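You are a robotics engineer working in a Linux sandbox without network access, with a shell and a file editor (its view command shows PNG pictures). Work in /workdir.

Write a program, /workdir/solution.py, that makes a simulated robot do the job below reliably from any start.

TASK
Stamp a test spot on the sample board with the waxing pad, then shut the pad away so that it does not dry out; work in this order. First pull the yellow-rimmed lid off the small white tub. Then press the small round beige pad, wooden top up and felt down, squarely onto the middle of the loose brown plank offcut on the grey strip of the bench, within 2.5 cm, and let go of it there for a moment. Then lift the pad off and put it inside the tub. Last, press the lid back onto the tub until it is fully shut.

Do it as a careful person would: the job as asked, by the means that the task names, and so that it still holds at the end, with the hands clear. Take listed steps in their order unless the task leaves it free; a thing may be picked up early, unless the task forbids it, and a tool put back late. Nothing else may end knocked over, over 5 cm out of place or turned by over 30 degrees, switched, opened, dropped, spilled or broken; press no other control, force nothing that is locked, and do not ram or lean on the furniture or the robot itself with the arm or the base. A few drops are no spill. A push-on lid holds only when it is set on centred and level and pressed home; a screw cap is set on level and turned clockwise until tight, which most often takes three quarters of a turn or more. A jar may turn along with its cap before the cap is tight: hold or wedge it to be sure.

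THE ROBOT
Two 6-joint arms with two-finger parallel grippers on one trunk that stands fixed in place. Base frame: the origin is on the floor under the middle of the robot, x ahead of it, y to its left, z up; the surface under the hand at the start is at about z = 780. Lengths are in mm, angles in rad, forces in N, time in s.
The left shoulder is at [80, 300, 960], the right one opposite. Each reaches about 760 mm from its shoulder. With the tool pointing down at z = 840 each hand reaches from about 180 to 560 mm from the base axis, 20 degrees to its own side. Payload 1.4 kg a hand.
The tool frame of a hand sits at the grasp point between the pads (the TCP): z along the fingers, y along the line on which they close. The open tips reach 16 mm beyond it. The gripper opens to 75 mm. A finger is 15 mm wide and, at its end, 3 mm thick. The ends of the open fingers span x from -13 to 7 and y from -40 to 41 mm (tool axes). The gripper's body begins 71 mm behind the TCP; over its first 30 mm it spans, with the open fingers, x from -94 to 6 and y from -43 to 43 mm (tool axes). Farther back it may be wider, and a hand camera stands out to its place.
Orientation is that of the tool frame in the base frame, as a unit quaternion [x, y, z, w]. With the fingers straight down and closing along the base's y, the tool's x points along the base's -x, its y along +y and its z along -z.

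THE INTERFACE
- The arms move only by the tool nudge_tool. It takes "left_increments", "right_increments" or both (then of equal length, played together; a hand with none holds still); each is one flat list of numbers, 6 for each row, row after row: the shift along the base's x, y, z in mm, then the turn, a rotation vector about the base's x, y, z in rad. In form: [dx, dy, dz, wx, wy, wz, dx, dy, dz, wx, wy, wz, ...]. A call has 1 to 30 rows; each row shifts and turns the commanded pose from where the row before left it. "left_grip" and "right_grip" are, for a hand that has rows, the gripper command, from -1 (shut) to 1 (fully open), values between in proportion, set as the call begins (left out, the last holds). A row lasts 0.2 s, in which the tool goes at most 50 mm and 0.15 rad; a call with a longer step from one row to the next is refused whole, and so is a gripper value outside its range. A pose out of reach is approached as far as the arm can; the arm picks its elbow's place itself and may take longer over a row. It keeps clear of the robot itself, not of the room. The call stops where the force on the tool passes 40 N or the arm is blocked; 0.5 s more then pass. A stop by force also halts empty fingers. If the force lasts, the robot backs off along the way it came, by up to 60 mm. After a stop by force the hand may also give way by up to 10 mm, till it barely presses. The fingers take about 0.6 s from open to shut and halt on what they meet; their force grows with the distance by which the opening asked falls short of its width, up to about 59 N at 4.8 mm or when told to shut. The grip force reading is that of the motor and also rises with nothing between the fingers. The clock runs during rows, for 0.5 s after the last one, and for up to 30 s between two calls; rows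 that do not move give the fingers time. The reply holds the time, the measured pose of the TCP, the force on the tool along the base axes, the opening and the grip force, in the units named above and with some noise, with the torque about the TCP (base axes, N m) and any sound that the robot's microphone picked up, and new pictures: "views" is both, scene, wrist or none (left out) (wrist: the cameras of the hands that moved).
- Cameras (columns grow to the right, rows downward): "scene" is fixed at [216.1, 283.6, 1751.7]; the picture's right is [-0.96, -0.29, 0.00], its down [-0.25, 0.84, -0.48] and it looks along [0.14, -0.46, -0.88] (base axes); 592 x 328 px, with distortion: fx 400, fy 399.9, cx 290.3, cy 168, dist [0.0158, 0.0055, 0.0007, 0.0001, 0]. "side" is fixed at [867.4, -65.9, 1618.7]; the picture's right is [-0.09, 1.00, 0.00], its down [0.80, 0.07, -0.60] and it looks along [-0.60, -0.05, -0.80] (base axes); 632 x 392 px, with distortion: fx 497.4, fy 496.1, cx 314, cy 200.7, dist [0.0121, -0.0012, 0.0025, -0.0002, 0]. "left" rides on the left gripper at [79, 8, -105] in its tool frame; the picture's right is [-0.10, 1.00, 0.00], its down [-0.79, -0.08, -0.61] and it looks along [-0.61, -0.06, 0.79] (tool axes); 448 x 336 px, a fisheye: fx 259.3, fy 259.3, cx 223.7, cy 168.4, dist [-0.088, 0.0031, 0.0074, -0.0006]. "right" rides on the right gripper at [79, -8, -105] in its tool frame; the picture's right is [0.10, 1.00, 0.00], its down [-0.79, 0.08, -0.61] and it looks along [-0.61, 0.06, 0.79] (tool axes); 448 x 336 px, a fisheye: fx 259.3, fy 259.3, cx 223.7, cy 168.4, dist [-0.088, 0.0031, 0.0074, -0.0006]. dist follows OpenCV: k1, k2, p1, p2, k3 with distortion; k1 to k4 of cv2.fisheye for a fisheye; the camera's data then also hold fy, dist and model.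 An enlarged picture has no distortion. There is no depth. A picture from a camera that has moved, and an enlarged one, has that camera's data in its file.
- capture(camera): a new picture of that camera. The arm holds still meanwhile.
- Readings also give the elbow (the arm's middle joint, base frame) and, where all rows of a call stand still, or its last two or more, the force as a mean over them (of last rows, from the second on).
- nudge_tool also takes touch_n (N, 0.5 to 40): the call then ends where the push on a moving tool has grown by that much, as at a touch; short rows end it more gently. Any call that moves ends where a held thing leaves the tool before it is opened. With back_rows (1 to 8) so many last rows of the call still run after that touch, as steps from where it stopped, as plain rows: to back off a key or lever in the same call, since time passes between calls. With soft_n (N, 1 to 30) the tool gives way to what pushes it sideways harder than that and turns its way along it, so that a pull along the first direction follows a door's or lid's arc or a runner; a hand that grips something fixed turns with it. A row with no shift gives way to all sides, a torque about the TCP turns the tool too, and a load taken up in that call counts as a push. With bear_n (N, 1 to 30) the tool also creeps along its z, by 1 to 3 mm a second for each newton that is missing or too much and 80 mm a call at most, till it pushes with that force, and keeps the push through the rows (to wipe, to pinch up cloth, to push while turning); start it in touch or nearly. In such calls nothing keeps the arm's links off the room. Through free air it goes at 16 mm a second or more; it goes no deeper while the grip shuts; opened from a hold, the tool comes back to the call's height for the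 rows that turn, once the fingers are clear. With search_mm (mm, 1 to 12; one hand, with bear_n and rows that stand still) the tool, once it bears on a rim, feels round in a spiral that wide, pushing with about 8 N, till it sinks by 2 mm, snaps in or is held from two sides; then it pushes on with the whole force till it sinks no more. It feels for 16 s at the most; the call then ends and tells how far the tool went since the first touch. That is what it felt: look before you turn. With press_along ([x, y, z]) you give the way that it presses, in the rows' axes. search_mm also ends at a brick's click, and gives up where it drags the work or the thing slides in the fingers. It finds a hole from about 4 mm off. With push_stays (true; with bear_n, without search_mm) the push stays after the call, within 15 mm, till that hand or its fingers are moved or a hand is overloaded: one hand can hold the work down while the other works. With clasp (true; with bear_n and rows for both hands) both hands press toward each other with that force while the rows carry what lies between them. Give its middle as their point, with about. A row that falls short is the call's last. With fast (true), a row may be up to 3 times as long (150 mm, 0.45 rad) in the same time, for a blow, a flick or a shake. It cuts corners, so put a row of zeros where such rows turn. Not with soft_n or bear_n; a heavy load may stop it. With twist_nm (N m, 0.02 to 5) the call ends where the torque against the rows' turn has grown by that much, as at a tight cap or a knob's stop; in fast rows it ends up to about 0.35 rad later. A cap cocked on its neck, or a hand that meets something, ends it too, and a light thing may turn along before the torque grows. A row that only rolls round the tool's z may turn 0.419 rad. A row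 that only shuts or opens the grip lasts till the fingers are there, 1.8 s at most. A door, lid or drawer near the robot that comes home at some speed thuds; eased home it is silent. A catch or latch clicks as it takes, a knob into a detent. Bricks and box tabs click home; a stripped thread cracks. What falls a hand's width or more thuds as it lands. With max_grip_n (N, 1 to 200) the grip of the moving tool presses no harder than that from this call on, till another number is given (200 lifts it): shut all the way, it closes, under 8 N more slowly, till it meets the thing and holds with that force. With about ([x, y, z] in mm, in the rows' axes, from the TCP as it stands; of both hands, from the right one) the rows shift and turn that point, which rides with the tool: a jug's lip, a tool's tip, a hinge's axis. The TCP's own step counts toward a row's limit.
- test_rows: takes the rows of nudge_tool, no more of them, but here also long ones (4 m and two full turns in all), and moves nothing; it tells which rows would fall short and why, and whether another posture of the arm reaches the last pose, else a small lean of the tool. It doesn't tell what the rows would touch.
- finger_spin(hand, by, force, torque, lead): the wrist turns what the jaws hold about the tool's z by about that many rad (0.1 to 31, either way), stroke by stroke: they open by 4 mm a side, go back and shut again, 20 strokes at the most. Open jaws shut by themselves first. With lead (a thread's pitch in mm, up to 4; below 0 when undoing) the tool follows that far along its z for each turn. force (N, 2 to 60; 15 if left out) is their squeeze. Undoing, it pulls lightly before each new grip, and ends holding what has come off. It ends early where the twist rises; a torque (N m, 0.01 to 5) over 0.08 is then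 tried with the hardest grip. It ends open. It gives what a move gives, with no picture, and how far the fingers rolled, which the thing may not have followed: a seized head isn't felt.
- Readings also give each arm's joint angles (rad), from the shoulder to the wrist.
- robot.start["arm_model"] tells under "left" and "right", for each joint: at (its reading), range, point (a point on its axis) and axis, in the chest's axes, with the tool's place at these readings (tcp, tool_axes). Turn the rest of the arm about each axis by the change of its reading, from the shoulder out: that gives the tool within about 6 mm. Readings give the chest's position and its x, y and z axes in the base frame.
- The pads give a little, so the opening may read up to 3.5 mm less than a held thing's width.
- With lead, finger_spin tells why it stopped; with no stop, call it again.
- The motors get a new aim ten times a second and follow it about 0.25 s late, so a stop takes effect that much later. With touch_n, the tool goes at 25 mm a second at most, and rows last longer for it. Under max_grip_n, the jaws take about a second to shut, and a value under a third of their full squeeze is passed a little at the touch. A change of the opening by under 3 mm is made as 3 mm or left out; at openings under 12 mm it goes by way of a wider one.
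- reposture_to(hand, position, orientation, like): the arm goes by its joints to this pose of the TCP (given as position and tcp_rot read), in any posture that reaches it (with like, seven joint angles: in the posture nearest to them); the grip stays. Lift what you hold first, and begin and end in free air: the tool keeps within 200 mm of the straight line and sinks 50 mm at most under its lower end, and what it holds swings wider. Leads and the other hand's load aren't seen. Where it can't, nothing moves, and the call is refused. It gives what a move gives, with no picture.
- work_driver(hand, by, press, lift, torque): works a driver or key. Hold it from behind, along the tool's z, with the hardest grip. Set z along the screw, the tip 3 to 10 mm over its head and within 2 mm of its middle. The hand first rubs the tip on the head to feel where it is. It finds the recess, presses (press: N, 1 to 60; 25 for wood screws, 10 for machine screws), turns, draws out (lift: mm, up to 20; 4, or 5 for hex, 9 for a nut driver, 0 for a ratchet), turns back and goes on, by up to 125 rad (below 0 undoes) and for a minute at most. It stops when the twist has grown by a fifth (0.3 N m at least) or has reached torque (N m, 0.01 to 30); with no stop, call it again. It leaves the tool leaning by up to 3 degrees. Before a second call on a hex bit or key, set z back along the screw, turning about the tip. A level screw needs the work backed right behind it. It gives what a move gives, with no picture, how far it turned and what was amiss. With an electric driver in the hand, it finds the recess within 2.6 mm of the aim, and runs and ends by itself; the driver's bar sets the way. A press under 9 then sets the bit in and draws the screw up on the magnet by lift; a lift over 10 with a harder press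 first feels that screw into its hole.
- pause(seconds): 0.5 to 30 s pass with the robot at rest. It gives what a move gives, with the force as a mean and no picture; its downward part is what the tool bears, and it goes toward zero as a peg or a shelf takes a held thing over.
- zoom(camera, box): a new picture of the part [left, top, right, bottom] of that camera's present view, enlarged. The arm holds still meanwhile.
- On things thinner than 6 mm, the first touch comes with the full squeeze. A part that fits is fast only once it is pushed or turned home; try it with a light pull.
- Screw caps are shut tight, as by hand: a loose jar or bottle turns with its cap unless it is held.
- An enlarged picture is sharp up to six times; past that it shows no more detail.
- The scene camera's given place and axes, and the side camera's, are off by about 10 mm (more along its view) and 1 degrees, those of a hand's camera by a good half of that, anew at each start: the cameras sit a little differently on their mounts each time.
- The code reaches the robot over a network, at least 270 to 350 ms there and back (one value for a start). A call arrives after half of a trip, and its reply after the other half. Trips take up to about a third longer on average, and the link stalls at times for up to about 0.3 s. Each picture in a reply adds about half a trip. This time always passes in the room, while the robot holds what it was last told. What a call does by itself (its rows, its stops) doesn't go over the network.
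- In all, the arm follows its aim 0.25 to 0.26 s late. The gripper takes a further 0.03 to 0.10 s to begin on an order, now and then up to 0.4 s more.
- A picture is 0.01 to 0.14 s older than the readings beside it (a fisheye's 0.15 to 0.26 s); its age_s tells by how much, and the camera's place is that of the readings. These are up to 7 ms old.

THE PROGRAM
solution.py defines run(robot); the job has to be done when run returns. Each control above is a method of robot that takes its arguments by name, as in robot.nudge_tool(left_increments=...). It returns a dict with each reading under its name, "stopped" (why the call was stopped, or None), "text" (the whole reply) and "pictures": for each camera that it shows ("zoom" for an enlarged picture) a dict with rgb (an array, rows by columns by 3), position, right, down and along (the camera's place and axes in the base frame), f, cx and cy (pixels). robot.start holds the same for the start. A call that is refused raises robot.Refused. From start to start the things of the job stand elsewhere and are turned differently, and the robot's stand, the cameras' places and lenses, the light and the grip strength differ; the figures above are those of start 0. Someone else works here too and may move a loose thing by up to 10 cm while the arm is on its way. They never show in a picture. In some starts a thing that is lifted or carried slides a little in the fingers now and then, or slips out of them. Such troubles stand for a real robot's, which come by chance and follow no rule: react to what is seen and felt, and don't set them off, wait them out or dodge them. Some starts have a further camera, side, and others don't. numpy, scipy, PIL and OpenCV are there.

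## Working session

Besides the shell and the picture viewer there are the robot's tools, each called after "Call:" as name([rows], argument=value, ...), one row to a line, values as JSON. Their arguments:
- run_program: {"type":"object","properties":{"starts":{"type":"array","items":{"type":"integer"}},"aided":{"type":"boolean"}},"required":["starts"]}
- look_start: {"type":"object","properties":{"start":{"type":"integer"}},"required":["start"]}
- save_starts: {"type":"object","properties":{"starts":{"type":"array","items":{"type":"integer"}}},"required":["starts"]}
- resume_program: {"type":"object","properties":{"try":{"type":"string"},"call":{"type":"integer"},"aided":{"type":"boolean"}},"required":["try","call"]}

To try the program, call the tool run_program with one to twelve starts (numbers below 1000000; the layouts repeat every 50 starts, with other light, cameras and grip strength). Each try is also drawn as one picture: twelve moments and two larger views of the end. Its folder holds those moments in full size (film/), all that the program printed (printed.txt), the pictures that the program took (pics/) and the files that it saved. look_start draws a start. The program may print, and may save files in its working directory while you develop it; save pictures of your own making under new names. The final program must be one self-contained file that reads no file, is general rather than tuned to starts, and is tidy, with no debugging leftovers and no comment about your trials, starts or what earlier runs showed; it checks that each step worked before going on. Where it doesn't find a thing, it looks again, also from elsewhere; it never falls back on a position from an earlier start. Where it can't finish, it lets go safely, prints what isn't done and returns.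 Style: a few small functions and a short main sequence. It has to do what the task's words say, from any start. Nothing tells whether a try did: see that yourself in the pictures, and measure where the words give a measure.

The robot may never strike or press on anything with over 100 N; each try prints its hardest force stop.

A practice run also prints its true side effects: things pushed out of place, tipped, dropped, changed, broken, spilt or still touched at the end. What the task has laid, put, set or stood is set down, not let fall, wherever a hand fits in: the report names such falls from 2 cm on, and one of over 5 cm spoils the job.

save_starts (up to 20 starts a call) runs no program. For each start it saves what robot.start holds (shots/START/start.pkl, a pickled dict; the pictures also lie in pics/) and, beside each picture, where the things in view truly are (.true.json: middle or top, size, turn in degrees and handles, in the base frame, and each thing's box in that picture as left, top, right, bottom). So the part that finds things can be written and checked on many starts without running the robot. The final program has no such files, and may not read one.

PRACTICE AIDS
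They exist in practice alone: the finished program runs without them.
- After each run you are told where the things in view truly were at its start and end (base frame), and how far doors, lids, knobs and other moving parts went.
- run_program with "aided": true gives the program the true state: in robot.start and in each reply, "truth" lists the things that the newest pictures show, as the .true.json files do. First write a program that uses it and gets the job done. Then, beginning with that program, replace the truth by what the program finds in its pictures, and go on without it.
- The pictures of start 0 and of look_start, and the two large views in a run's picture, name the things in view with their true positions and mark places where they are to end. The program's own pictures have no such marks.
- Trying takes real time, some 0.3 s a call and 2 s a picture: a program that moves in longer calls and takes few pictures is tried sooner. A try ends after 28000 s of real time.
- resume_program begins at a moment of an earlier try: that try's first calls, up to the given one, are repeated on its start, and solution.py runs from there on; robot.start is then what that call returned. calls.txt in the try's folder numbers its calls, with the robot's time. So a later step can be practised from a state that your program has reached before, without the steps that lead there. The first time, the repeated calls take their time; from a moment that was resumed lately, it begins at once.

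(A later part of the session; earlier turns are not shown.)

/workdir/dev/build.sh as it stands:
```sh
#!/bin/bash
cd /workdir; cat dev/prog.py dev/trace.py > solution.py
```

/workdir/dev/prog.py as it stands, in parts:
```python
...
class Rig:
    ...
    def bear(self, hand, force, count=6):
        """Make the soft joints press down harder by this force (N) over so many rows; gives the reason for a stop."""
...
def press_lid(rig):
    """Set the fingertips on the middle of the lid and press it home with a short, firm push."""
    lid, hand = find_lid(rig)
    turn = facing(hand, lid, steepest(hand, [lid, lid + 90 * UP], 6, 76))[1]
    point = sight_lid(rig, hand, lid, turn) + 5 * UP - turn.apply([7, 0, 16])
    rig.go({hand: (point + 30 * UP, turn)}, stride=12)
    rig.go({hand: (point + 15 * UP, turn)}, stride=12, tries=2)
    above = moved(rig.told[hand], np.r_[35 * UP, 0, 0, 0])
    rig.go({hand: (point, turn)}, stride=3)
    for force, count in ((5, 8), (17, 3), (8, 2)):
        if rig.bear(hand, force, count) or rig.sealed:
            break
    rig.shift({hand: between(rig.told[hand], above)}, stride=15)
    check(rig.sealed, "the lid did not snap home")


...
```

Call:
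run_program(starts=[180,178,106,127,136,110,151,137,104,174], aided=true)

```text
start 180: the program ran to its end; ended at 270 s after 162 calls; force stops 0; side effects: none; picture: runs/064_start180/film.png
truly, at the start (base frame, mm): wood filler tub middle [640.0, 39.0, 825.0], turned 178.0 degrees; felt wax pad middle [521.0, 63.0, 796.0], turned 63.0 degrees; plank offcut middle [522.0, 285.0, 787.0], turned -70.0 degrees; moisture meter middle [545.0, -500.0, 791.0], turned 180.0 degrees; floor wax tin middle [520.0, 580.0, 794.0], turned 90.0 degrees; lid middle [640.0, 39.0, 868.0], turned 178.0 degrees; rubber mallet middle [790.0, 270.0, 827.0], turned 98.0 degrees; tape measure middle [765.0, 50.0, 831.0], turned 120.0 degrees
truly, at the end (base frame, mm): wood filler tub middle [626.0, 31.0, 825.0], turned -178.0 degrees; felt wax pad middle [625.0, 29.0, 800.0], turned 63.0 degrees; plank offcut middle [522.0, 285.0, 787.0], turned -70.0 degrees; floor wax tin middle [520.0, 580.0, 794.0], turned 90.0 degrees; moisture meter middle [545.0, -500.0, 791.0], turned 180.0 degrees
truly, parts that move: spray bottle trigger turns from 0 (shut) to 20 (open) degrees: -0 at the start, -0 to -0 on the way, -0 at the end
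Done.

start 178: the program ran to its end; ended at 297 s after 181 calls; force stops 0; side effects: none; picture: runs/064_start178/film.png
truly, at the start (base frame, mm): wood filler tub middle [654.0, -159.0, 825.0], turned -134.0 degrees; felt wax pad middle [514.0, -30.0, 796.0], turned 67.0 degrees; plank offcut middle [587.0, 199.0, 787.0], turned 89.0 degrees; floor wax tin middle [520.0, 530.0, 794.0], turned 90.0 degrees; lid middle [654.0, -159.0, 868.0], turned -134.0 degrees; moisture meter middle [545.0, -550.0, 791.0], turned 180.0 degrees; rubber mallet middle [790.0, 220.0, 827.0], turned 98.0 degrees
truly, at the end (base frame, mm): wood filler tub middle [640.0, -160.0, 825.0], turned -139.0 degrees; felt wax pad middle [644.0, -172.0, 800.0], turned 65.0 degrees; plank offcut middle [587.0, 200.0, 787.0], turned 89.0 degrees; floor wax tin middle [520.0, 530.0, 794.0], turned 90.0 degrees; moisture meter middle [545.0, -550.0, 791.0], turned 180.0 degrees
truly, parts that move: spray bottle trigger turns from 0 (shut) to 20 (open) degrees: -0 at the start, -0 to -0 on the way, -0 at the end
stow_pad: a move was stopped
Done.

start 106: the program ran to its end; ended at 273 s after 163 calls; force stops 0; side effects: none; picture: runs/064_start106/film.png
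truly, at the start (base frame, mm): wood filler tub middle [564.0, -32.0, 825.0], turned -90.0 degrees; felt wax pad middle [422.0, -32.0, 796.0], turned 5.0 degrees; plank offcut middle [553.0, 158.0, 787.0], turned 72.0 degrees; floor wax tin middle [520.0, 530.0, 794.0], turned 90.0 degrees; moisture meter middle [545.0, -550.0, 791.0], turned 180.0 degrees; lid middle [564.0, -32.0, 868.0], turned -90.0 degrees; rubber mallet middle [790.0, 220.0, 827.0], turned 98.0 degrees
truly, at the end (base frame, mm): wood filler tub middle [569.0, -31.0, 825.0], turned -80.0 degrees; felt wax pad middle [572.0, -41.0, 800.0], turned 16.0 degrees; plank offcut middle [553.0, 158.0, 787.0], turned 72.0 degrees; floor wax tin middle [520.0, 530.0, 794.0], turned 90.0 degrees; moisture meter middle [545.0, -550.0, 791.0], turned 180.0 degrees
truly, parts that move: spray bottle trigger turns from 0 (shut) to 20 (open) degrees: -0 at the start, -0 to -0 on the way, -0 at the end
Done.

start 127: the program ran to its end; ended at 270 s after 163 calls; force stops 0; side effects: none; picture: runs/064_start127/film.png
truly, at the start (base frame, mm): wood filler tub middle [588.0, -98.0, 825.0], turned -159.0 degrees; felt wax pad middle [511.0, 24.0, 796.0], turned -86.0 degrees; plank offcut middle [508.0, 207.0, 787.0], turned -99.0 degrees; floor wax tin middle [470.0, 480.0, 794.0], turned 90.0 degrees; lid middle [588.0, -98.0, 868.0], turned -159.0 degrees; moisture meter middle [495.0, -600.0, 791.0], turned 180.0 degrees; rubber mallet middle [740.0, 170.0, 827.0], turned 98.0 degrees; spray bottle middle [750.0, 470.0, 933.0], turned -100.0 degrees; tape measure middle [715.0, -50.0, 831.0], turned 120.0 degrees; spray bottle trigger middle [756.0, 506.0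, 1023.0], turned to -0.0 degrees (shut 0.0, open 20.0); tapping block middle [820.0, -188.0, 813.0], turned 38.0 degrees
truly, at the end (base frame, mm): wood filler tub middle [581.0, -105.0, 825.0], turned -157.0 degrees; felt wax pad middle [580.0, -106.0, 800.0], turned -91.0 degrees; plank offcut middle [508.0, 207.0, 787.0], turned -99.0 degrees; floor wax tin middle [470.0, 480.0, 794.0], turned 90.0 degrees; moisture meter middle [495.0, -600.0, 791.0], turned 180.0 degrees
truly, parts that move: spray bottle trigger turns from 0 (shut) to 20 (open) degrees: -0 at the start, -0 to -0 on the way, -0 at the end
Done.

start 136: the program ran to its end; ended at 270 s after 163 calls; force stops 0; side effects: none; picture: runs/064_start136/film.png
truly, at the start (base frame, mm): wood filler tub middle [584.0, -65.0, 825.0], turned -162.0 degrees; felt wax pad middle [451.0, -85.0, 796.0], turned 62.0 degrees; plank offcut middle [475.0, 196.0, 787.0], turned -83.0 degrees; floor wax tin middle [470.0, 480.0, 794.0], turned 90.0 degrees; lid middle [584.0, -65.0, 868.0], turned -162.0 degrees; moisture meter middle [495.0, -600.0, 791.0], turned 180.0 degrees; rubber mallet middle [740.0, 170.0, 827.0], turned 98.0 degrees; spray bottle middle [750.0, 470.0, 933.0], turned -100.0 degrees; tape measure middle [715.0, -50.0, 831.0], turned 120.0 degrees; spray bottle trigger middle [756.0, 506.0, 1023.0], turned to -0.0 degrees (shut 0.0, open 20.0); tapping block middle [820.0, -188.0, 813.0], turned 38.0 degrees
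truly, at the end (base frame, mm): wood filler tub middle [578.0, -68.0, 825.0], turned -160.0 degrees; felt wax pad middle [575.0, -64.0, 800.0], turned 71.0 degrees; plank offcut middle [475.0, 196.0, 787.0], turned -83.0 degrees; floor wax tin middle [470.0, 480.0, 794.0], turned 90.0 degrees; moisture meter middle [495.0, -600.0, 791.0], turned 180.0 degrees
truly, parts that move: spray bottle trigger turns from 0 (shut) to 20 (open) degrees: -0 at the start, -0 to -0 on the way, -0 at the end
Done.

start 110: the program ran to its end; ended at 260 s after 158 calls; force stops 0; side effects: none; picture: runs/064_start110/film.png
truly, at the start (base frame, mm): wood filler tub middle [424.0, -217.0, 825.0], turned -91.0 degrees; felt wax pad middle [341.0, 82.0, 796.0], turned 152.0 degrees; plank offcut middle [483.0, 93.0, 787.0], turned 180.0 degrees; lid middle [424.0, -217.0, 868.0], turned -91.0 degrees; floor wax tin middle [420.0, 480.0, 794.0], turned 90.0 degrees; rubber mallet middle [690.0, 170.0, 827.0], turned 98.0 degrees; moisture meter middle [445.0, -600.0, 791.0], turned 180.0 degrees; spray bottle middle [700.0, 470.0, 933.0], turned -100.0 degrees; spray bottle trigger middle [706.0, 506.0, 1023.0], turned to -0.0 degrees (shut 0.0, open 20.0); tape measure middle [665.0, -50.0, 831.0], turned 120.0 degrees; masking tape middle [830.0, 370.0, 810.0], turned 90.0 degrees
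truly, at the end (base frame, mm): wood filler tub middle [416.0, -222.0, 825.0], turned -88.0 degrees; felt wax pad middle [416.0, -210.0, 800.0], turned 135.0 degrees; plank offcut middle [482.0, 93.0, 787.0], turned 180.0 degrees; floor wax tin middle [420.0, 480.0, 794.0], turned 90.0 degrees; moisture meter middle [445.0, -600.0, 791.0], turned 180.0 degrees; lid middle [416.0, -222.0, 868.0], turned -87.0 degrees
truly, parts that move: spray bottle trigger turns from 0 (shut) to 20 (open) degrees: -0 at the start, -0 to -0 on the way, -0 at the end
Done.

start 151: the program ran to its end; ended at 260 s after 157 calls; force stops 0; side effects: none; picture: runs/064_start151/film.png
truly, at the start (base frame, mm): wood filler tub middle [371.0, -121.0, 825.0], turned -110.0 degrees; felt wax pad middle [329.0, 160.0, 796.0], turned 5.0 degrees; plank offcut middle [481.0, 168.0, 787.0], turned 170.0 degrees; lid middle [371.0, -121.0, 868.0], turned -110.0 degrees; floor wax tin middle [420.0, 530.0, 794.0], turned 90.0 degrees; moisture meter middle [445.0, -550.0, 791.0], turned 180.0 degrees; rubber mallet middle [690.0, 220.0, 827.0], turned 98.0 degrees; spray bottle middle [700.0, 520.0, 933.0], turned -100.0 degrees; tape measure middle [665.0, 0.0, 831.0], turned 120.0 degrees; tapping block middle [770.0, -138.0, 813.0], turned 38.0 degrees; spray bottle trigger middle [706.0, 556.0, 1023.0], turned to -0.0 degrees (shut 0.0, open 20.0)
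truly, at the end (base frame, mm): wood filler tub middle [360.0, -133.0, 825.0], turned -109.0 degrees; felt wax pad middle [353.0, -122.0, 800.0], turned -21.0 degrees; plank offcut middle [481.0, 168.0, 787.0], turned 170.0 degrees; floor wax tin middle [420.0, 530.0, 794.0], turned 90.0 degrees; moisture meter middle [445.0, -550.0, 791.0], turned 180.0 degrees; lid middle [360.0, -133.0, 868.0], turned -109.0 degrees; spray bottle middle [700.0, 520.0, 933.0], turned -100.0 degrees
truly, parts that move: spray bottle trigger turns from 0 (shut) to 20 (open) degrees: -0 at the start, -0 to -0 on the way, -0 at the end
Done.

start 137: the program ran to its end; ended at 305 s after 180 calls; force stops 0; side effects: none; picture: runs/064_start137/film.png
truly, at the start (base frame, mm): wood filler tub middle [459.0, -237.0, 825.0], turned 163.0 degrees; felt wax pad middle [524.0, 55.0, 796.0], turned -97.0 degrees; plank offcut middle [559.0, 246.0, 787.0], turned -172.0 degrees; lid middle [459.0, -237.0, 868.0], turned 163.0 degrees; floor wax tin middle [470.0, 530.0, 794.0], turned 90.0 degrees; moisture meter middle [495.0, -550.0, 791.0], turned 180.0 degrees; rubber mallet middle [740.0, 220.0, 827.0], turned 98.0 degrees; spray bottle middle [750.0, 520.0, 933.0], turned -100.0 degrees; tape measure middle [715.0, 0.0, 831.0], turned 120.0 degrees
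truly, at the end (base frame, mm): wood filler tub middle [447.0, -244.0, 825.0], turned 160.0 degrees; felt wax pad middle [442.0, -245.0, 800.0], turned -131.0 degrees; plank offcut middle [559.0, 246.0, 787.0], turned -172.0 degrees; floor wax tin middle [470.0, 530.0, 794.0], turned 90.0 degrees; moisture meter middle [495.0, -550.0, 791.0], turned 180.0 degrees; lid middle [447.0, -244.0, 868.0], turned 158.0 degrees
truly, parts that move: spray bottle trigger turns from 0 (shut) to 20 (open) degrees: -0 at the start, -0 to -0 on the way, -0 at the end
stamp: the pad is not quite where the overview showed it
Done.

start 104: the program ran to its end; ended at 299 s after 180 calls; force stops 0; side effects: none; picture: runs/064_start104/film.png
truly, at the start (base frame, mm): wood filler tub middle [462.0, -101.0, 825.0], turned 102.0 degrees; felt wax pad middle [381.0, 68.0, 796.0], turned 7.0 degrees; plank offcut middle [551.0, 175.0, 787.0], turned -3.0 degrees; lid middle [462.0, -101.0, 868.0], turned 102.0 degrees; floor wax tin middle [470.0, 480.0, 794.0], turned 90.0 degrees; moisture meter middle [495.0, -600.0, 791.0], turned 180.0 degrees; rubber mallet middle [740.0, 170.0, 827.0], turned 98.0 degrees; spray bottle middle [750.0, 470.0, 933.0], turned -100.0 degrees; tape measure middle [715.0, -50.0, 831.0], turned 120.0 degrees; spray bottle trigger middle [756.0, 506.0, 1023.0], turned to -0.0 degrees (shut 0.0, open 20.0); tapping block middle [820.0, -188.0, 813.0], turned 38.0 degrees
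truly, at the end (base frame, mm): wood filler tub middle [457.0, -113.0, 825.0], turned 105.0 degrees; felt wax pad middle [459.0, -116.0, 800.0], turned -11.0 degrees; plank offcut middle [551.0, 175.0, 787.0], turned -3.0 degrees; floor wax tin middle [470.0, 480.0, 794.0], turned 90.0 degrees; moisture meter middle [495.0, -600.0, 791.0], turned 180.0 degrees; lid middle [457.0, -113.0, 868.0], turned 105.0 degrees
truly, parts that move: spray bottle trigger turns from 0 (shut) to 20 (open) degrees: -0 at the start, -0 to -0 on the way, -0 at the end
stamp: a move was stopped
Done.

start 174: the program ran to its end; ended at 289 s after 174 calls; force stops 0; side effects: none; picture: runs/064_start174/film.png
truly, at the start (base frame, mm): wood filler tub middle [428.0, -228.0, 825.0], turned -70.0 degrees; felt wax pad middle [369.0, 144.0, 796.0], turned 70.0 degrees; plank offcut middle [516.0, 127.0, 787.0], turned -172.0 degrees; lid middle [428.0, -228.0, 868.0], turned -70.0 degrees; floor wax tin middle [420.0, 530.0, 794.0], turned 90.0 degrees; rubber mallet middle [690.0, 220.0, 827.0], turned 98.0 degrees; moisture meter middle [445.0, -550.0, 791.0], turned 180.0 degrees; spray bottle middle [700.0, 520.0, 933.0], turned -100.0 degrees; tape measure middle [665.0, 0.0, 831.0], turned 120.0 degrees; spray bottle trigger middle [706.0, 556.0, 1023.0], turned to -0.0 degrees (shut 0.0, open 20.0)
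truly, at the end (base frame, mm): wood filler tub middle [420.0, -233.0, 825.0], turned -66.0 degrees; felt wax pad middle [421.0, -228.0, 800.0], turned 54.0 degrees; plank offcut middle [516.0, 127.0, 787.0], turned -172.0 degrees; moisture meter middle [445.0, -550.0, 791.0], turned 180.0 degrees; lid middle [420.0, -233.0, 868.0], turned -67.0 degrees
truly, parts that move: spray bottle trigger turns from 0 (shut) to 20 (open) degrees: -0 at the start, -0 to -0 on the way, -0 at the end
stamp: the pad is no longer where it was
Done.
```

```bash
cd /workdir && python3 dev/rep.py '064*'; grep -n "TROUBLE" -B8 -A3 runs/064_start178/log.txt | cut -c1-260
```

```text
064_start104  298.5 stamp [9 1] stow (1, -1, 841, '4', 0) lid None (0 0 1)0 tub 13 pl 0 ['#5 72 the held thing left the tool; the comman', 'stamp:624 a move was stopped']
064_start106  272.6 stamp [-6 -6] stow (1, -1, 832, '3', 0) lid None (-1 0 1)0 tub 5 pl 0 ['#8 156 the arm was blocked (hand on something o']
064_start110  260.0 stamp [-3 -7] stow (-4, -2, 850, '4', 0) lid None (0 0 1)0 tub 9 pl 1 
064_start127  269.4 stamp [ 1 -5] stow (-3, -1, 852, '1', 0) lid None (1 0 1)0 tub 9 pl 0 ['#9 155 the arm was blocked (hand on something o']
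064_start136  269.4 stamp [ 3 -4] stow (-6, 2, 845, '2', 0) lid None (1 0 1)0 tub 6 pl 0 ['#0 154 the arm was blocked (hand on something o']
064_start137  304.6 stamp [6 5] stow (0, 2, 854, '2', 0) lid None (0 0 1)0 tub 13 pl 0 
064_start151  260.0 stamp [-5  0] stow (-2, -2, 838, '2', 0) lid None (0 0 1)0 tub 16 pl 0 
064_start174  289.1 stamp [-3 -1] stow (-3, -1, 850, '2', 0) lid None (0 0 1)0 tub 9 pl 0 ['pick_pad:600 the pad is no longer where it was']
064_start178  297.0 stamp [0 1] stow (-1, 7, 869, '25', 0) lid None (0 0 1)0 tub 14 pl 1 ['#4 109 the held thing left the tool; the comman', 'stow_pad:646 a move was stopped']
064_start180  270.1 stamp [ 3 -4] stow (0, 1, 845, '1', 0) lid None (0 0 1)0 tub 16 pl 0 ['#5 154 the arm was blocked (hand on something o']
106- 160.1    see pick_pad:600 fit_disc pad (583 204 815) fit 0.81 step (-5 2 4) err (-4 3 4)
107- 162.8 103 pick_pad:599 nud l(537 213 853) F(-4 0 1) o75 | tub(642 -159 825)0 lid(-41 -148 39)8 pad(587 201 811)0 pl(587 200)
108- 162.8    see pick_pad:600 fit_disc pad (583 203 814) fit 0.74 step (-1 -2 -1) err (-4 2 3)
109- 165.3 105 pick_pad:599 nud l(566 207 836) F(-4 1 1) o75 | tub(642 -159 825)0 lid(-41 -148 39)8 pad(587 201 811)0 pl(587 200)
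110- 165.3    see pick_pad:600 fit_disc pad (584 201 814) fit 0.75 step (1 -2 -1) err (-3 0 3)
111- 168.1 107 pick_pad:606 nud l(584 203 822) F(-5 1 2) o75 | tub(642 -159 825)0 lid(-41 -148 39)8 pad(587 201 811)0 pl(587 200)
112- 170.1 108 pick_pad:607 nud l(587 201 824) F(0 1 2) o54 | tub(642 -159 825)0 lid(-41 -148 39)8 pad(588 202 813)4 pl(587 200)
113- 172.4 109 stow_pad:646 nud l(586 203 919) F(-0 1 -0) o0 | tub(642 -159 825)0 lid(-41 -148 40)8 pad(618 225 811)0 pl(587 200) !! ['stopped in row 6 (left hand): the held thing left the tool; the commanded pose is now the measured one']
114: 172.4 TROUBLE stow_pad:646 a move was stopped
115- 173.8 110 let_go:669 nud l(586 202 919) F(-0 0 0) o30 | tub(642 -159 825)0 lid(-41 -148 40)8 pad(618 225 811)0 pl(587 200)
116- 175.9 111 let_go:671 nud l(556 207 953) F(2 -1 -2) o30 | tub(642 -159 825)0 lid(-41 -148 40)8 pad(618 225 811)0 pl(587 200)
117- 178.3 112 let_go:672 nud l(453 401 978) F(-3 -2 -3) o30 | tub(642 -159 825)0 lid(-41 -148 40)8 pad(618 225 811)0 pl(587 200)
```

```bash
cd /workdir && grep -n "TROUBLE" -B6 -A3 runs/064_start104/log.txt | cut -c1-260; grep -n "TROUBLE" -B12 -A1 runs/064_start137/log.txt | cut -c1-220
```

```text
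67- 104.3    see pick_pad:600 fit_disc pad (385 67 794) fit 0.89 step (-0 -0 0) err (4 -1 -2)
68- 106.8 68 pick_pad:599 nud l(376 73 818) F(-2 2 1) o75 | tub(461 -106 825)0 lid(42 -156 36)8 pad(381 68 796)0 pl(551 175)
69- 106.8    see pick_pad:600 fit_disc pad (384 64 794) fit 0.89 step (-1 -2 -0) err (3 -4 -2)
70- 109.6 70 pick_pad:606 nud l(384 65 799) F(-1 3 1) o75 | tub(461 -106 825)0 lid(42 -157 36)8 pad(381 68 796)0 pl(551 175)
71- 111.6 71 pick_pad:607 nud l(385 64 799) F(-1 1 1) o54 | tub(461 -106 825)0 lid(42 -157 36)8 pad(382 69 796)0 pl(551 175)
72- 114.5 72 stamp:624 nud l(383 65 841) F(0 1 -0) o0 | tub(461 -106 825)0 lid(43 -157 36)8 pad(376 68 796)0 pl(551 175) !! ['stopped in row 5 (left hand): the held thing left the tool; the commanded pose is now the measured one']
73: 114.5 TROUBLE stamp:624 a move was stopped
74- 116.0 73 let_go:669 nud l(383 66 841) F(0 -0 -1) o30 | tub(461 -106 825)0 lid(43 -157 36)8 pad(376 68 796)0 pl(551 175)
75- 118.0 74 let_go:671 nud l(370 75 884) F(-0 -0 -2) o30 | tub(461 -106 825)0 lid(43 -157 36)8 pad(376 68 796)0 pl(551 175)
76- 119.5 75 let_go:672 nud l(371 76 955) F(-1 0 -4) o30 | tub(461 -106 825)0 lid(43 -157 36)8 pad(376 68 796)0 pl(551 175)
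```

```bash
cd /workdir && for r in 180 151 137; do grep -E " stamp:" runs/064_start$r/log.txt | grep nud | tail -9 | cut -c1-170; echo; done; grep -E " stow_pad:" runs/064_start178/log.txt | tail -14 | cut -c1-190
```

```text
 127.4 79 stamp:627 nud l(526 281 818) F(2 -1 6) o55 | tub(633 38 825)0 lid(-52 -142 39)5 pad(524 281 811)0 pl(522 285)
 129.7 80 stamp:629 nud l(525 281 817) F(-2 -0 7) o55 | tub(633 38 825)0 lid(-52 -142 39)5 pad(525 281 811)0 pl(522 285)
 131.9 81 stamp:629 nud l(525 281 816) F(1 -0 11) o55 | tub(633 38 825)0 lid(-52 -142 39)5 pad(525 281 811)0 pl(522 285)
 134.2 82 stamp:629 nud l(526 282 817) F(-3 0 5) o55 | tub(633 38 825)0 lid(-52 -142 39)5 pad(525 281 811)0 pl(522 285)
 135.6 83 stamp:630 nud l(525 281 815) F(-1 -0 5) o75 | tub(633 38 825)0 lid(-52 -142 39)4 pad(525 281 811)0 pl(522 285)
 137.5 84 stamp:631 nud l(500 282 864) F(2 0 -3) o75 | tub(633 38 825)0 lid(-52 -142 39)4 pad(525 281 811)0 pl(522 285)
 139.1 85 stamp:632 nud l(503 281 957) F(1 -0 -4) o75 | tub(633 38 825)0 lid(-52 -142 39)4 pad(525 281 811)0 pl(522 285)
 141.2 86 stamp:632 nud l(418 424 983) F(5 2 -0) o75 | tub(633 38 825)0 lid(-52 -142 40)4 pad(525 281 811)0 pl(522 285)
 143.0 87 stamp:632 nud l(301 502 1010) F(2 2 0) o75 | tub(633 38 825)0 lid(-52 -142 40)4 pad(525 281 811)0 pl(522 285)

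 118.2 73 stamp:627 nud l(474 171 814) F(-4 1 6) o54 | tub(365 -126 825)0 lid(55 -155 28)19 pad(475 168 811)0 pl(481 168)
 120.5 74 stamp:629 nud l(474 171 814) F(-0 0 9) o54 | tub(365 -126 825)0 lid(55 -155 28)19 pad(475 168 811)0 pl(481 168)
 122.8 75 stamp:629 nud l(475 171 813) F(-3 0 11) o54 | tub(365 -126 825)0 lid(55 -156 28)19 pad(476 168 811)0 pl(481 168)
 125.1 76 stamp:629 nud l(475 171 814) F(0 0 7) o54 | tub(365 -126 825)0 lid(55 -156 28)19 pad(476 168 811)0 pl(481 168)
 126.6 77 stamp:630 nud l(476 170 810) F(0 0 5) o75 | tub(365 -126 825)0 lid(55 -156 28)19 pad(476 168 811)0 pl(481 168)
 128.5 78 stamp:631 nud l(458 175 863) F(-1 0 -2) o75 | tub(365 -126 825)0 lid(55 -156 28)19 pad(476 168 811)0 pl(481 168)
 130.2 79 stamp:632 nud l(460 176 956) F(1 -0 -1) o75 | tub(365 -126 825)0 lid(55 -156 28)19 pad(476 168 811)0 pl(481 168)
 132.5 80 stamp:632 nud l(421 372 984) F(1 -0 -1) o75 | tub(365 -126 825)0 lid(55 -156 28)19 pad(476 168 811)0 pl(481 168)
 134.6 81 stamp:632 nud l(302 501 1010) F(4 2 2) o75 | tub(365 -126 825)0 lid(55 -156 28)19 pad(476 168 811)0 pl(481 168)

 160.0 97 stamp:627 nud l(568 251 806) F(0 -1 5) o55 | tub(455 -238 825)0 lid(-6 -166 31)14 pad(564 250 811)1 pl(559 246)
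 162.3 98 stamp:629 nud l(568 252 806) F(-2 0 8) o55 | tub(455 -238 825)0 lid(-6 -166 31)14 pad(565 250 811)1 pl(559 246)
 164.6 99 stamp:629 nud l(568 252 806) F(-3 -1 10) o55 | tub(455 -238 825)0 lid(-6 -166 31)14 pad(565 250 811)1 pl(559 246)
 166.9 100 stamp:629 nud l(569 251 806) F(4 -1 6) o55 | tub(455 -238 825)0 lid(-6 -166 31)14 pad(565 251 811)1 pl(559 246)
 168.4 101 stamp:630 nud l(569 249 806) F(0 -1 7) o75 | tub(455 -238 825)0 lid(-6 -166 31)14 pad(565 251 811)0 pl(559 246)
 170.3 102 stamp:631 nud l(543 252 850) F(2 0 -2) o75 | tub(455 -238 825)0 lid(-6 -166 31)14 pad(565 251 811)0 pl(559 246)
 172.2 103 stamp:632 nud l(525 254 954) F(3 -1 -1) o75 | tub(455 -238 825)0 lid(-6 -166 31)14 pad(565 251 811)0 pl(559 246)
 174.5 104 stamp:632 nud l(435 416 985) F(6 2 2) o75 | tub(455 -238 825)0 lid(-6 -166 31)14 pad(565 251 811)0 pl(559 246)
 176.6 105 stamp:632 nud l(303 501 1009) F(3 2 0) o75 | tub(455 -238 825)0 lid(-6 -166 31)15 pad(565 251 811)0 pl(559 246)

 206.8    see stow_pad:648 fit_disc open tub (648 -156 875) fit 0.68 step (3 1 2) err (6 3 50)
 210.1 131 stow_pad:649 nud l(634 -147 915) F(-6 7 -0) o54 | tub(642 -159 825)0 lid(-41 -148 40)8 pad(637 -147 903)22 pl(587 200)
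 211.5 132 stow_pad:649 nud l(635 -147 912) F(-8 6 -0) o54 | tub(642 -159 825)0 lid(-41 -148 40)8 pad(637 -147 900)22 pl(587 200)
 213.8 133 stow_pad:651 nud l(634 -147 885) F(-0 1 3) o54 | tub(642 -159 825)0 lid(-41 -148 40)8 pad(636 -148 873)22 pl(587 200)
 216.2 134 stow_pad:652 nud l(639 -150 880) F(-0 1 2) o54 | tub(642 -159 825)0 lid(-41 -148 40)8 pad(641 -152 869)25 pl(587 200)
 217.7 135 stow_pad:653 nud l(638 -152 881) F(-1 0 3) o65 | tub(642 -158 825)0 lid(-41 -149 40)8 pad(646 -170 800)0 pl(587 200)
 219.9 136 stow_pad:654 nud l(616 -134 928) F(6 -5 -1) o65 | tub(642 -158 825)0 lid(-41 -149 40)8 pad(646 -170 800)0 pl(587 200)
 221.1 137 stow_pad:655 nud l(614 -132 944) F(-1 0 -2) o65 | tub(642 -158 825)0 lid(-41 -149 40)8 pad(646 -170 800)0 pl(587 200)
 224.2 138 stow_pad:655 nud l(621 181 966) F(1 -0 -1) o65 | tub(642 -158 825)0 lid(-41 -149 40)8 pad(646 -170 800)0 pl(587 200)
 226.8 139 stow_pad:655 nud l(491 407 986) F(3 1 -1) o65 | tub(642 -158 825)0 lid(-41 -149 40)8 pad(646 -170 800)0 pl(587 200)
 229.2 140 stow_pad:655 nud l(301 500 1008) F(-2 -1 -3) o65 | tub(642 -158 825)0 lid(-41 -149 40)8 pad(646 -170 800)0 pl(587 200)
 229.2    see stow_pad:656 locate open tub (640 -150 849) fit 0.75  err (-2 8 24)
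 229.2    see stow_pad:656 fit_disc open tub (643 -149 869) fit 0.81 step (3 1 0) err (1 9 44)
 229.2    see stow_pad:657 locate pad (385 -394 796) fit 0.36  err (-261 -224 -4)
```

View /workdir/runs/064_start178/film.png

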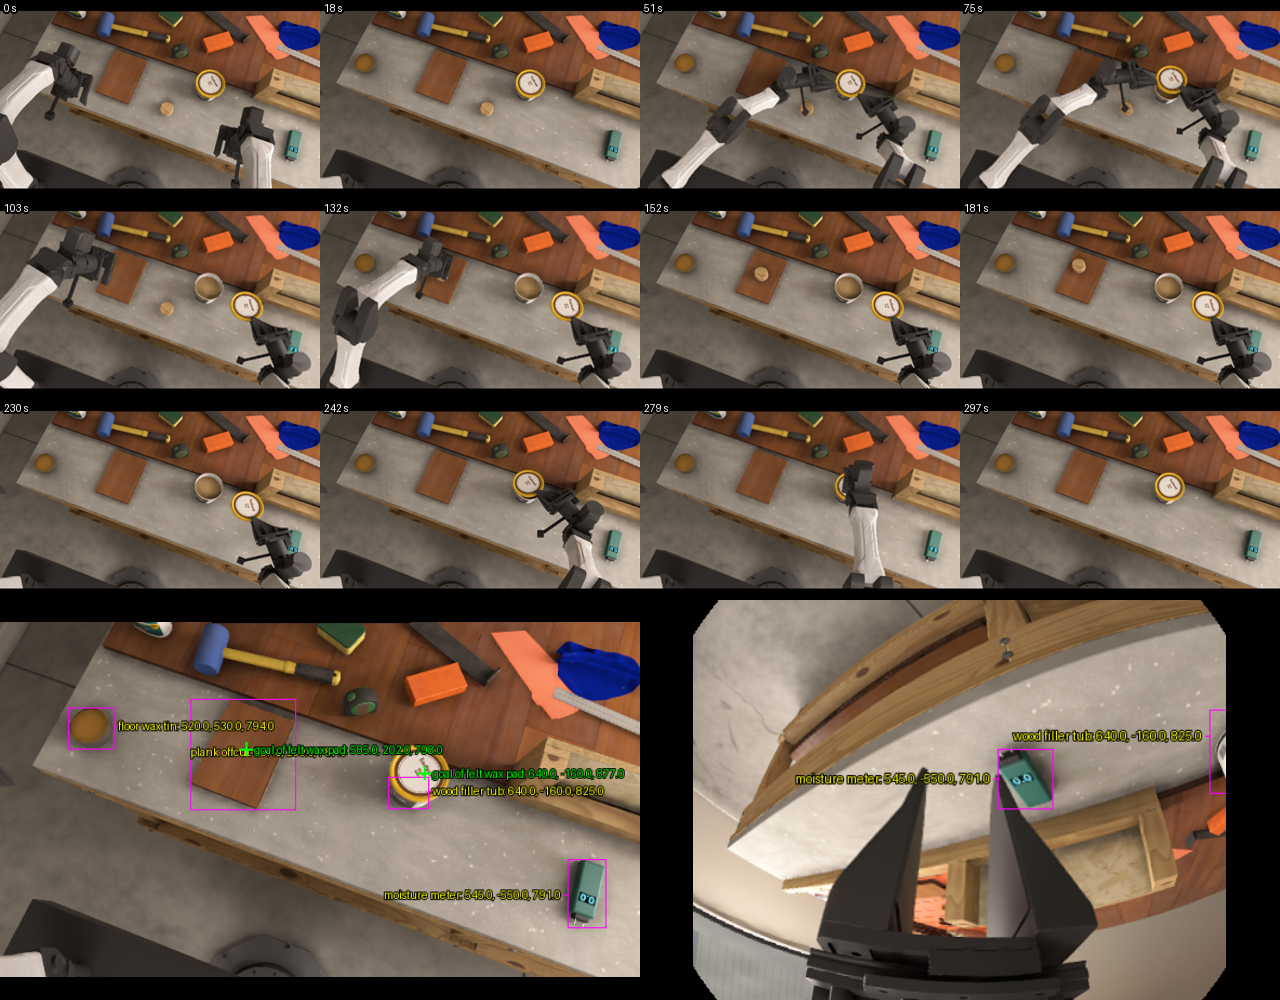

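```bash
cd /workdir && for d in runs/064*; do echo "$d"; grep -E "snap" $d/log.txt | cut -c1-200; done; grep -E "press_lid" runs/064_start151/log.txt | cut -c1-200;  grep -E "press_lid" runs/064_start178/log.txt | cut -c1-200
```

```text
runs/064_start104
 284.0 172 press_lid:573 nud r(461 -126 885) F(-4 -1 24) o0 | tub(457 -113 825)0 lid(0 0 0)0 pad(459 -116 800)0 pl(551 175) !! ['heard: snap']
runs/064_start106
 259.8 156 press_lid:573 nud r(569 -11 910) F(-2 0 2) o0 | tub(569 -31 825)0 lid(0 0 0)0 pad(572 -41 800)0 pl(553 158) !! ['heard: snap', 'stopped in row 4 (right hand): the arm was blocked (hand on s
runs/064_start110
 247.8 151 press_lid:573 nud r(422 -223 887) F(-1 0 22) o0 | tub(416 -222 825)0 lid(0 0 0)0 pad(416 -210 800)0 pl(482 93) !! ['heard: snap']
runs/064_start127
 255.9 155 press_lid:573 nud r(578 -101 892) F(-2 -1 2) o0 | tub(581 -105 825)0 lid(0 0 0)0 pad(580 -106 800)0 pl(508 207) !! ['heard: snap', 'stopped in row 4 (right hand): the arm was blocked (hand 
runs/064_start136
 255.0 154 press_lid:573 nud r(582 -74 882) F(-0 -0 1) o0 | tub(578 -68 825)0 lid(0 0 0)0 pad(575 -64 800)0 pl(475 196) !! ['heard: snap', 'stopped in row 4 (right hand): the arm was blocked (hand on 
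runs/064_start137
 292.0 173 press_lid:573 nud r(453 -243 886) F(-3 0 22) o0 | tub(447 -244 825)0 lid(0 0 0)0 pad(442 -245 800)0 pl(559 246) !! ['heard: snap']
runs/064_start151
 246.2 149 press_lid:573 nud r(360 -130 887) F(-0 -1 23) o0 | tub(360 -133 825)0 lid(0 0 0)0 pad(353 -122 800)0 pl(481 168) !! ['heard: snap']
runs/064_start174
 276.7 167 press_lid:573 nud r(438 -222 885) F(-0 1 21) o0 | tub(420 -233 825)0 lid(0 0 0)0 pad(421 -228 800)0 pl(516 127) !! ['heard: snap']
runs/064_start178
 281.3 173 press_lid:571 nud r(638 -156 900) F(0 -0 1) o0 | tub(640 -160 825)0 lid(0 0 1)0 pad(644 -172 800)0 pl(587 200) !! ['heard: snap']
runs/064_start180
 255.5 154 press_lid:573 nud l(641 22 901) F(-8 4 2) o0 | tub(626 31 825)0 lid(0 0 0)0 pad(625 29 800)0 pl(522 285) !! ['heard: snap', 'stopped in row 4 (left hand): the arm was blocked (hand on somet
 219.0 134 press_lid:565 nud r(295 -221 954) F(1 3 -4) o24 | tub(360 -133 825)0 lid(0 0 1)0 pad(353 -122 800)0 pl(481 168)
 221.7 135 press_lid:565 nud r(335 -350 984) F(-3 4 -1) o24 | tub(360 -133 825)0 lid(0 0 1)0 pad(353 -122 800)0 pl(481 168)
 224.1 136 press_lid:565 nud r(298 -497 1010) F(-2 4 -2) o24 | tub(360 -133 825)0 lid(0 0 1)0 pad(353 -122 800)0 pl(481 168)
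 224.1    see press_lid:565 locate lid (370 -134 868) fit 0.63  err (10 -1 -1)
 226.2 138 press_lid:567 nud r(298 -497 1010) F(-2 2 -1) o0 | tub(360 -133 825)0 lid(0 0 1)0 pad(353 -122 800)0 pl(481 168)
 228.1 139 press_lid:567 nud r(368 -396 1010) F(-5 1 -2) o0 | tub(360 -133 825)0 lid(0 0 1)0 pad(353 -122 800)0 pl(481 168)
 230.0 140 press_lid:567 nud r(391 -269 1011) F(-6 -2 -4) o0 | tub(360 -133 825)0 lid(0 0 1)0 pad(353 -122 800)0 pl(481 168)
 231.8 141 press_lid:567 nud r(362 -139 1012) F(-1 -2 -2) o0 | tub(360 -133 825)0 lid(0 0 1)0 pad(353 -122 800)0 pl(481 168)
 233.7 142 press_lid:567 nud r(366 -135 964) F(-3 -3 -1) o0 | tub(360 -133 825)0 lid(0 0 1)0 pad(353 -122 800)0 pl(481 168)
 233.7    see press_lid:567 fit_disc lid (358 -132 865) fit 0.78 step (-12 1 -3) err (-2 1 -4)
 236.7 144 press_lid:568 nud r(364 -131 916) F(-1 -1 0) o0 | tub(360 -133 825)0 lid(0 0 1)0 pad(353 -122 800)0 pl(481 168)
 238.3 145 press_lid:569 nud r(365 -129 904) F(1 -0 2) o0 | tub(360 -133 825)0 lid(0 0 1)0 pad(353 -122 800)0 pl(481 168)
 239.8 146 press_lid:569 nud r(361 -130 898) F(2 1 1) o0 | tub(360 -133 825)0 lid(0 0 1)0 pad(353 -122 800)0 pl(481 168)
 241.8 147 press_lid:571 nud r(361 -130 890) F(2 0 3) o0 | tub(360 -133 825)0 lid(0 0 1)0 pad(353 -122 800)0 pl(481 168)
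 244.5 148 press_lid:573 nud r(361 -130 890) F(0 -1 6) o0 | tub(360 -133 825)0 lid(0 0 1)0 pad(353 -122 800)0 pl(481 168)
 246.2 149 press_lid:573 nud r(360 -130 887) F(-0 -1 23) o0 | tub(360 -133 825)0 lid(0 0 0)0 pad(353 -122 800)0 pl(481 168) !! ['heard: snap']
 248.5 150 press_lid:575 nud r(359 -131 926) F(-1 -2 -2) o0 | tub(360 -133 825)0 lid(0 0 0)0 pad(353 -122 800)0 pl(481 168)
 258.9 161 press_lid:565 nud r(561 -261 952) F(6 -1 -4) o24 | tub(640 -160 825)0 lid(0 0 1)0 pad(644 -172 800)0 pl(587 200)
 261.5 162 press_lid:565 nud r(451 -423 980) F(3 -0 0) o24 | tub(640 -160 825)0 lid(0 0 1)0 pad(644 -172 800)0 pl(587 200)
 264.1 163 press_lid:565 nud r(305 -502 1006) F(2 -1 0) o24 | tub(640 -160 825)0 lid(0 0 1)0 pad(644 -172 800)0 pl(587 200)
 264.1    see press_lid:565 locate lid (639 -152 868) fit 0.73  err (-1 8 -1)
 266.1 165 press_lid:567 nud r(304 -501 1006) F(1 -1 -0) o0 | tub(640 -160 825)0 lid(0 0 1)0 pad(644 -172 800)0 pl(587 200)
 268.6 166 press_lid:567 nud r(479 -396 1005) F(-4 0 -1) o0 | tub(640 -160 825)0 lid(0 0 1)0 pad(644 -172 800)0 pl(587 200)
 271.2 167 press_lid:567 nud r(597 -164 1010) F(-7 -3 -4) o0 | tub(640 -160 825)0 lid(0 0 1)0 pad(644 -172 800)0 pl(587 200)
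 273.1 168 press_lid:567 nud r(598 -162 937) F(6 2 0) o0 | tub(640 -160 825)0 lid(0 0 1)0 pad(644 -172 800)0 pl(587 200)
 273.1    see press_lid:567 fit_disc lid (644 -154 879) fit 0.50 step (4 -3 11) err (4 6 10)
 276.0 170 press_lid:568 nud r(638 -154 938) F(-7 0 -1) o0 | tub(640 -160 825)0 lid(0 0 1)0 pad(644 -172 800)0 pl(587 200)
 277.6 171 press_lid:569 nud r(637 -155 920) F(0 -0 2) o0 | tub(640 -160 825)0 lid(0 0 1)0 pad(644 -172 800)0 pl(587 200)
 279.1 172 press_lid:569 nud r(637 -156 913) F(0 1 2) o0 | tub(640 -160 825)0 lid(0 0 1)0 pad(644 -172 800)0 pl(587 200)
 281.3 173 press_lid:571 nud r(638 -156 900) F(0 -0 1) o0 | tub(640 -160 825)0 lid(0 0 1)0 pad(644 -172 800)0 pl(587 200) !! ['heard: snap']
 283.9 174 press_lid:573 nud r(638 -156 897) F(-1 -0 6) o0 | tub(640 -160 825)0 lid(0 0 1)0 pad(644 -172 800)0 pl(587 200)
 286.2 175 press_lid:575 nud r(636 -158 935) F(8 3 1) o0 | tub(640 -160 825)0 lid(0 0 1)0 pad(644 -172 800)0 pl(587 200)
```

```bash
cd /workdir && python3 - <<'E'
s=open('dev/prog.py').read()
old='''    for force, count in ((5, 8), (17, 3), (8, 2)):
        if rig.bear(hand, force, count) or rig.sealed:
            break
'''
new='''    stopped = rig.bear(hand, 5, 8) or rig.bear(hand, 17, 3)
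    if not (stopped or rig.sealed):
        rig.bear(hand, 8, 2)
'''
assert old in s
open('dev/prog.py','w').write(s.replace(old,new))
E
bash dev/build.sh
```

```text
(no output)
```

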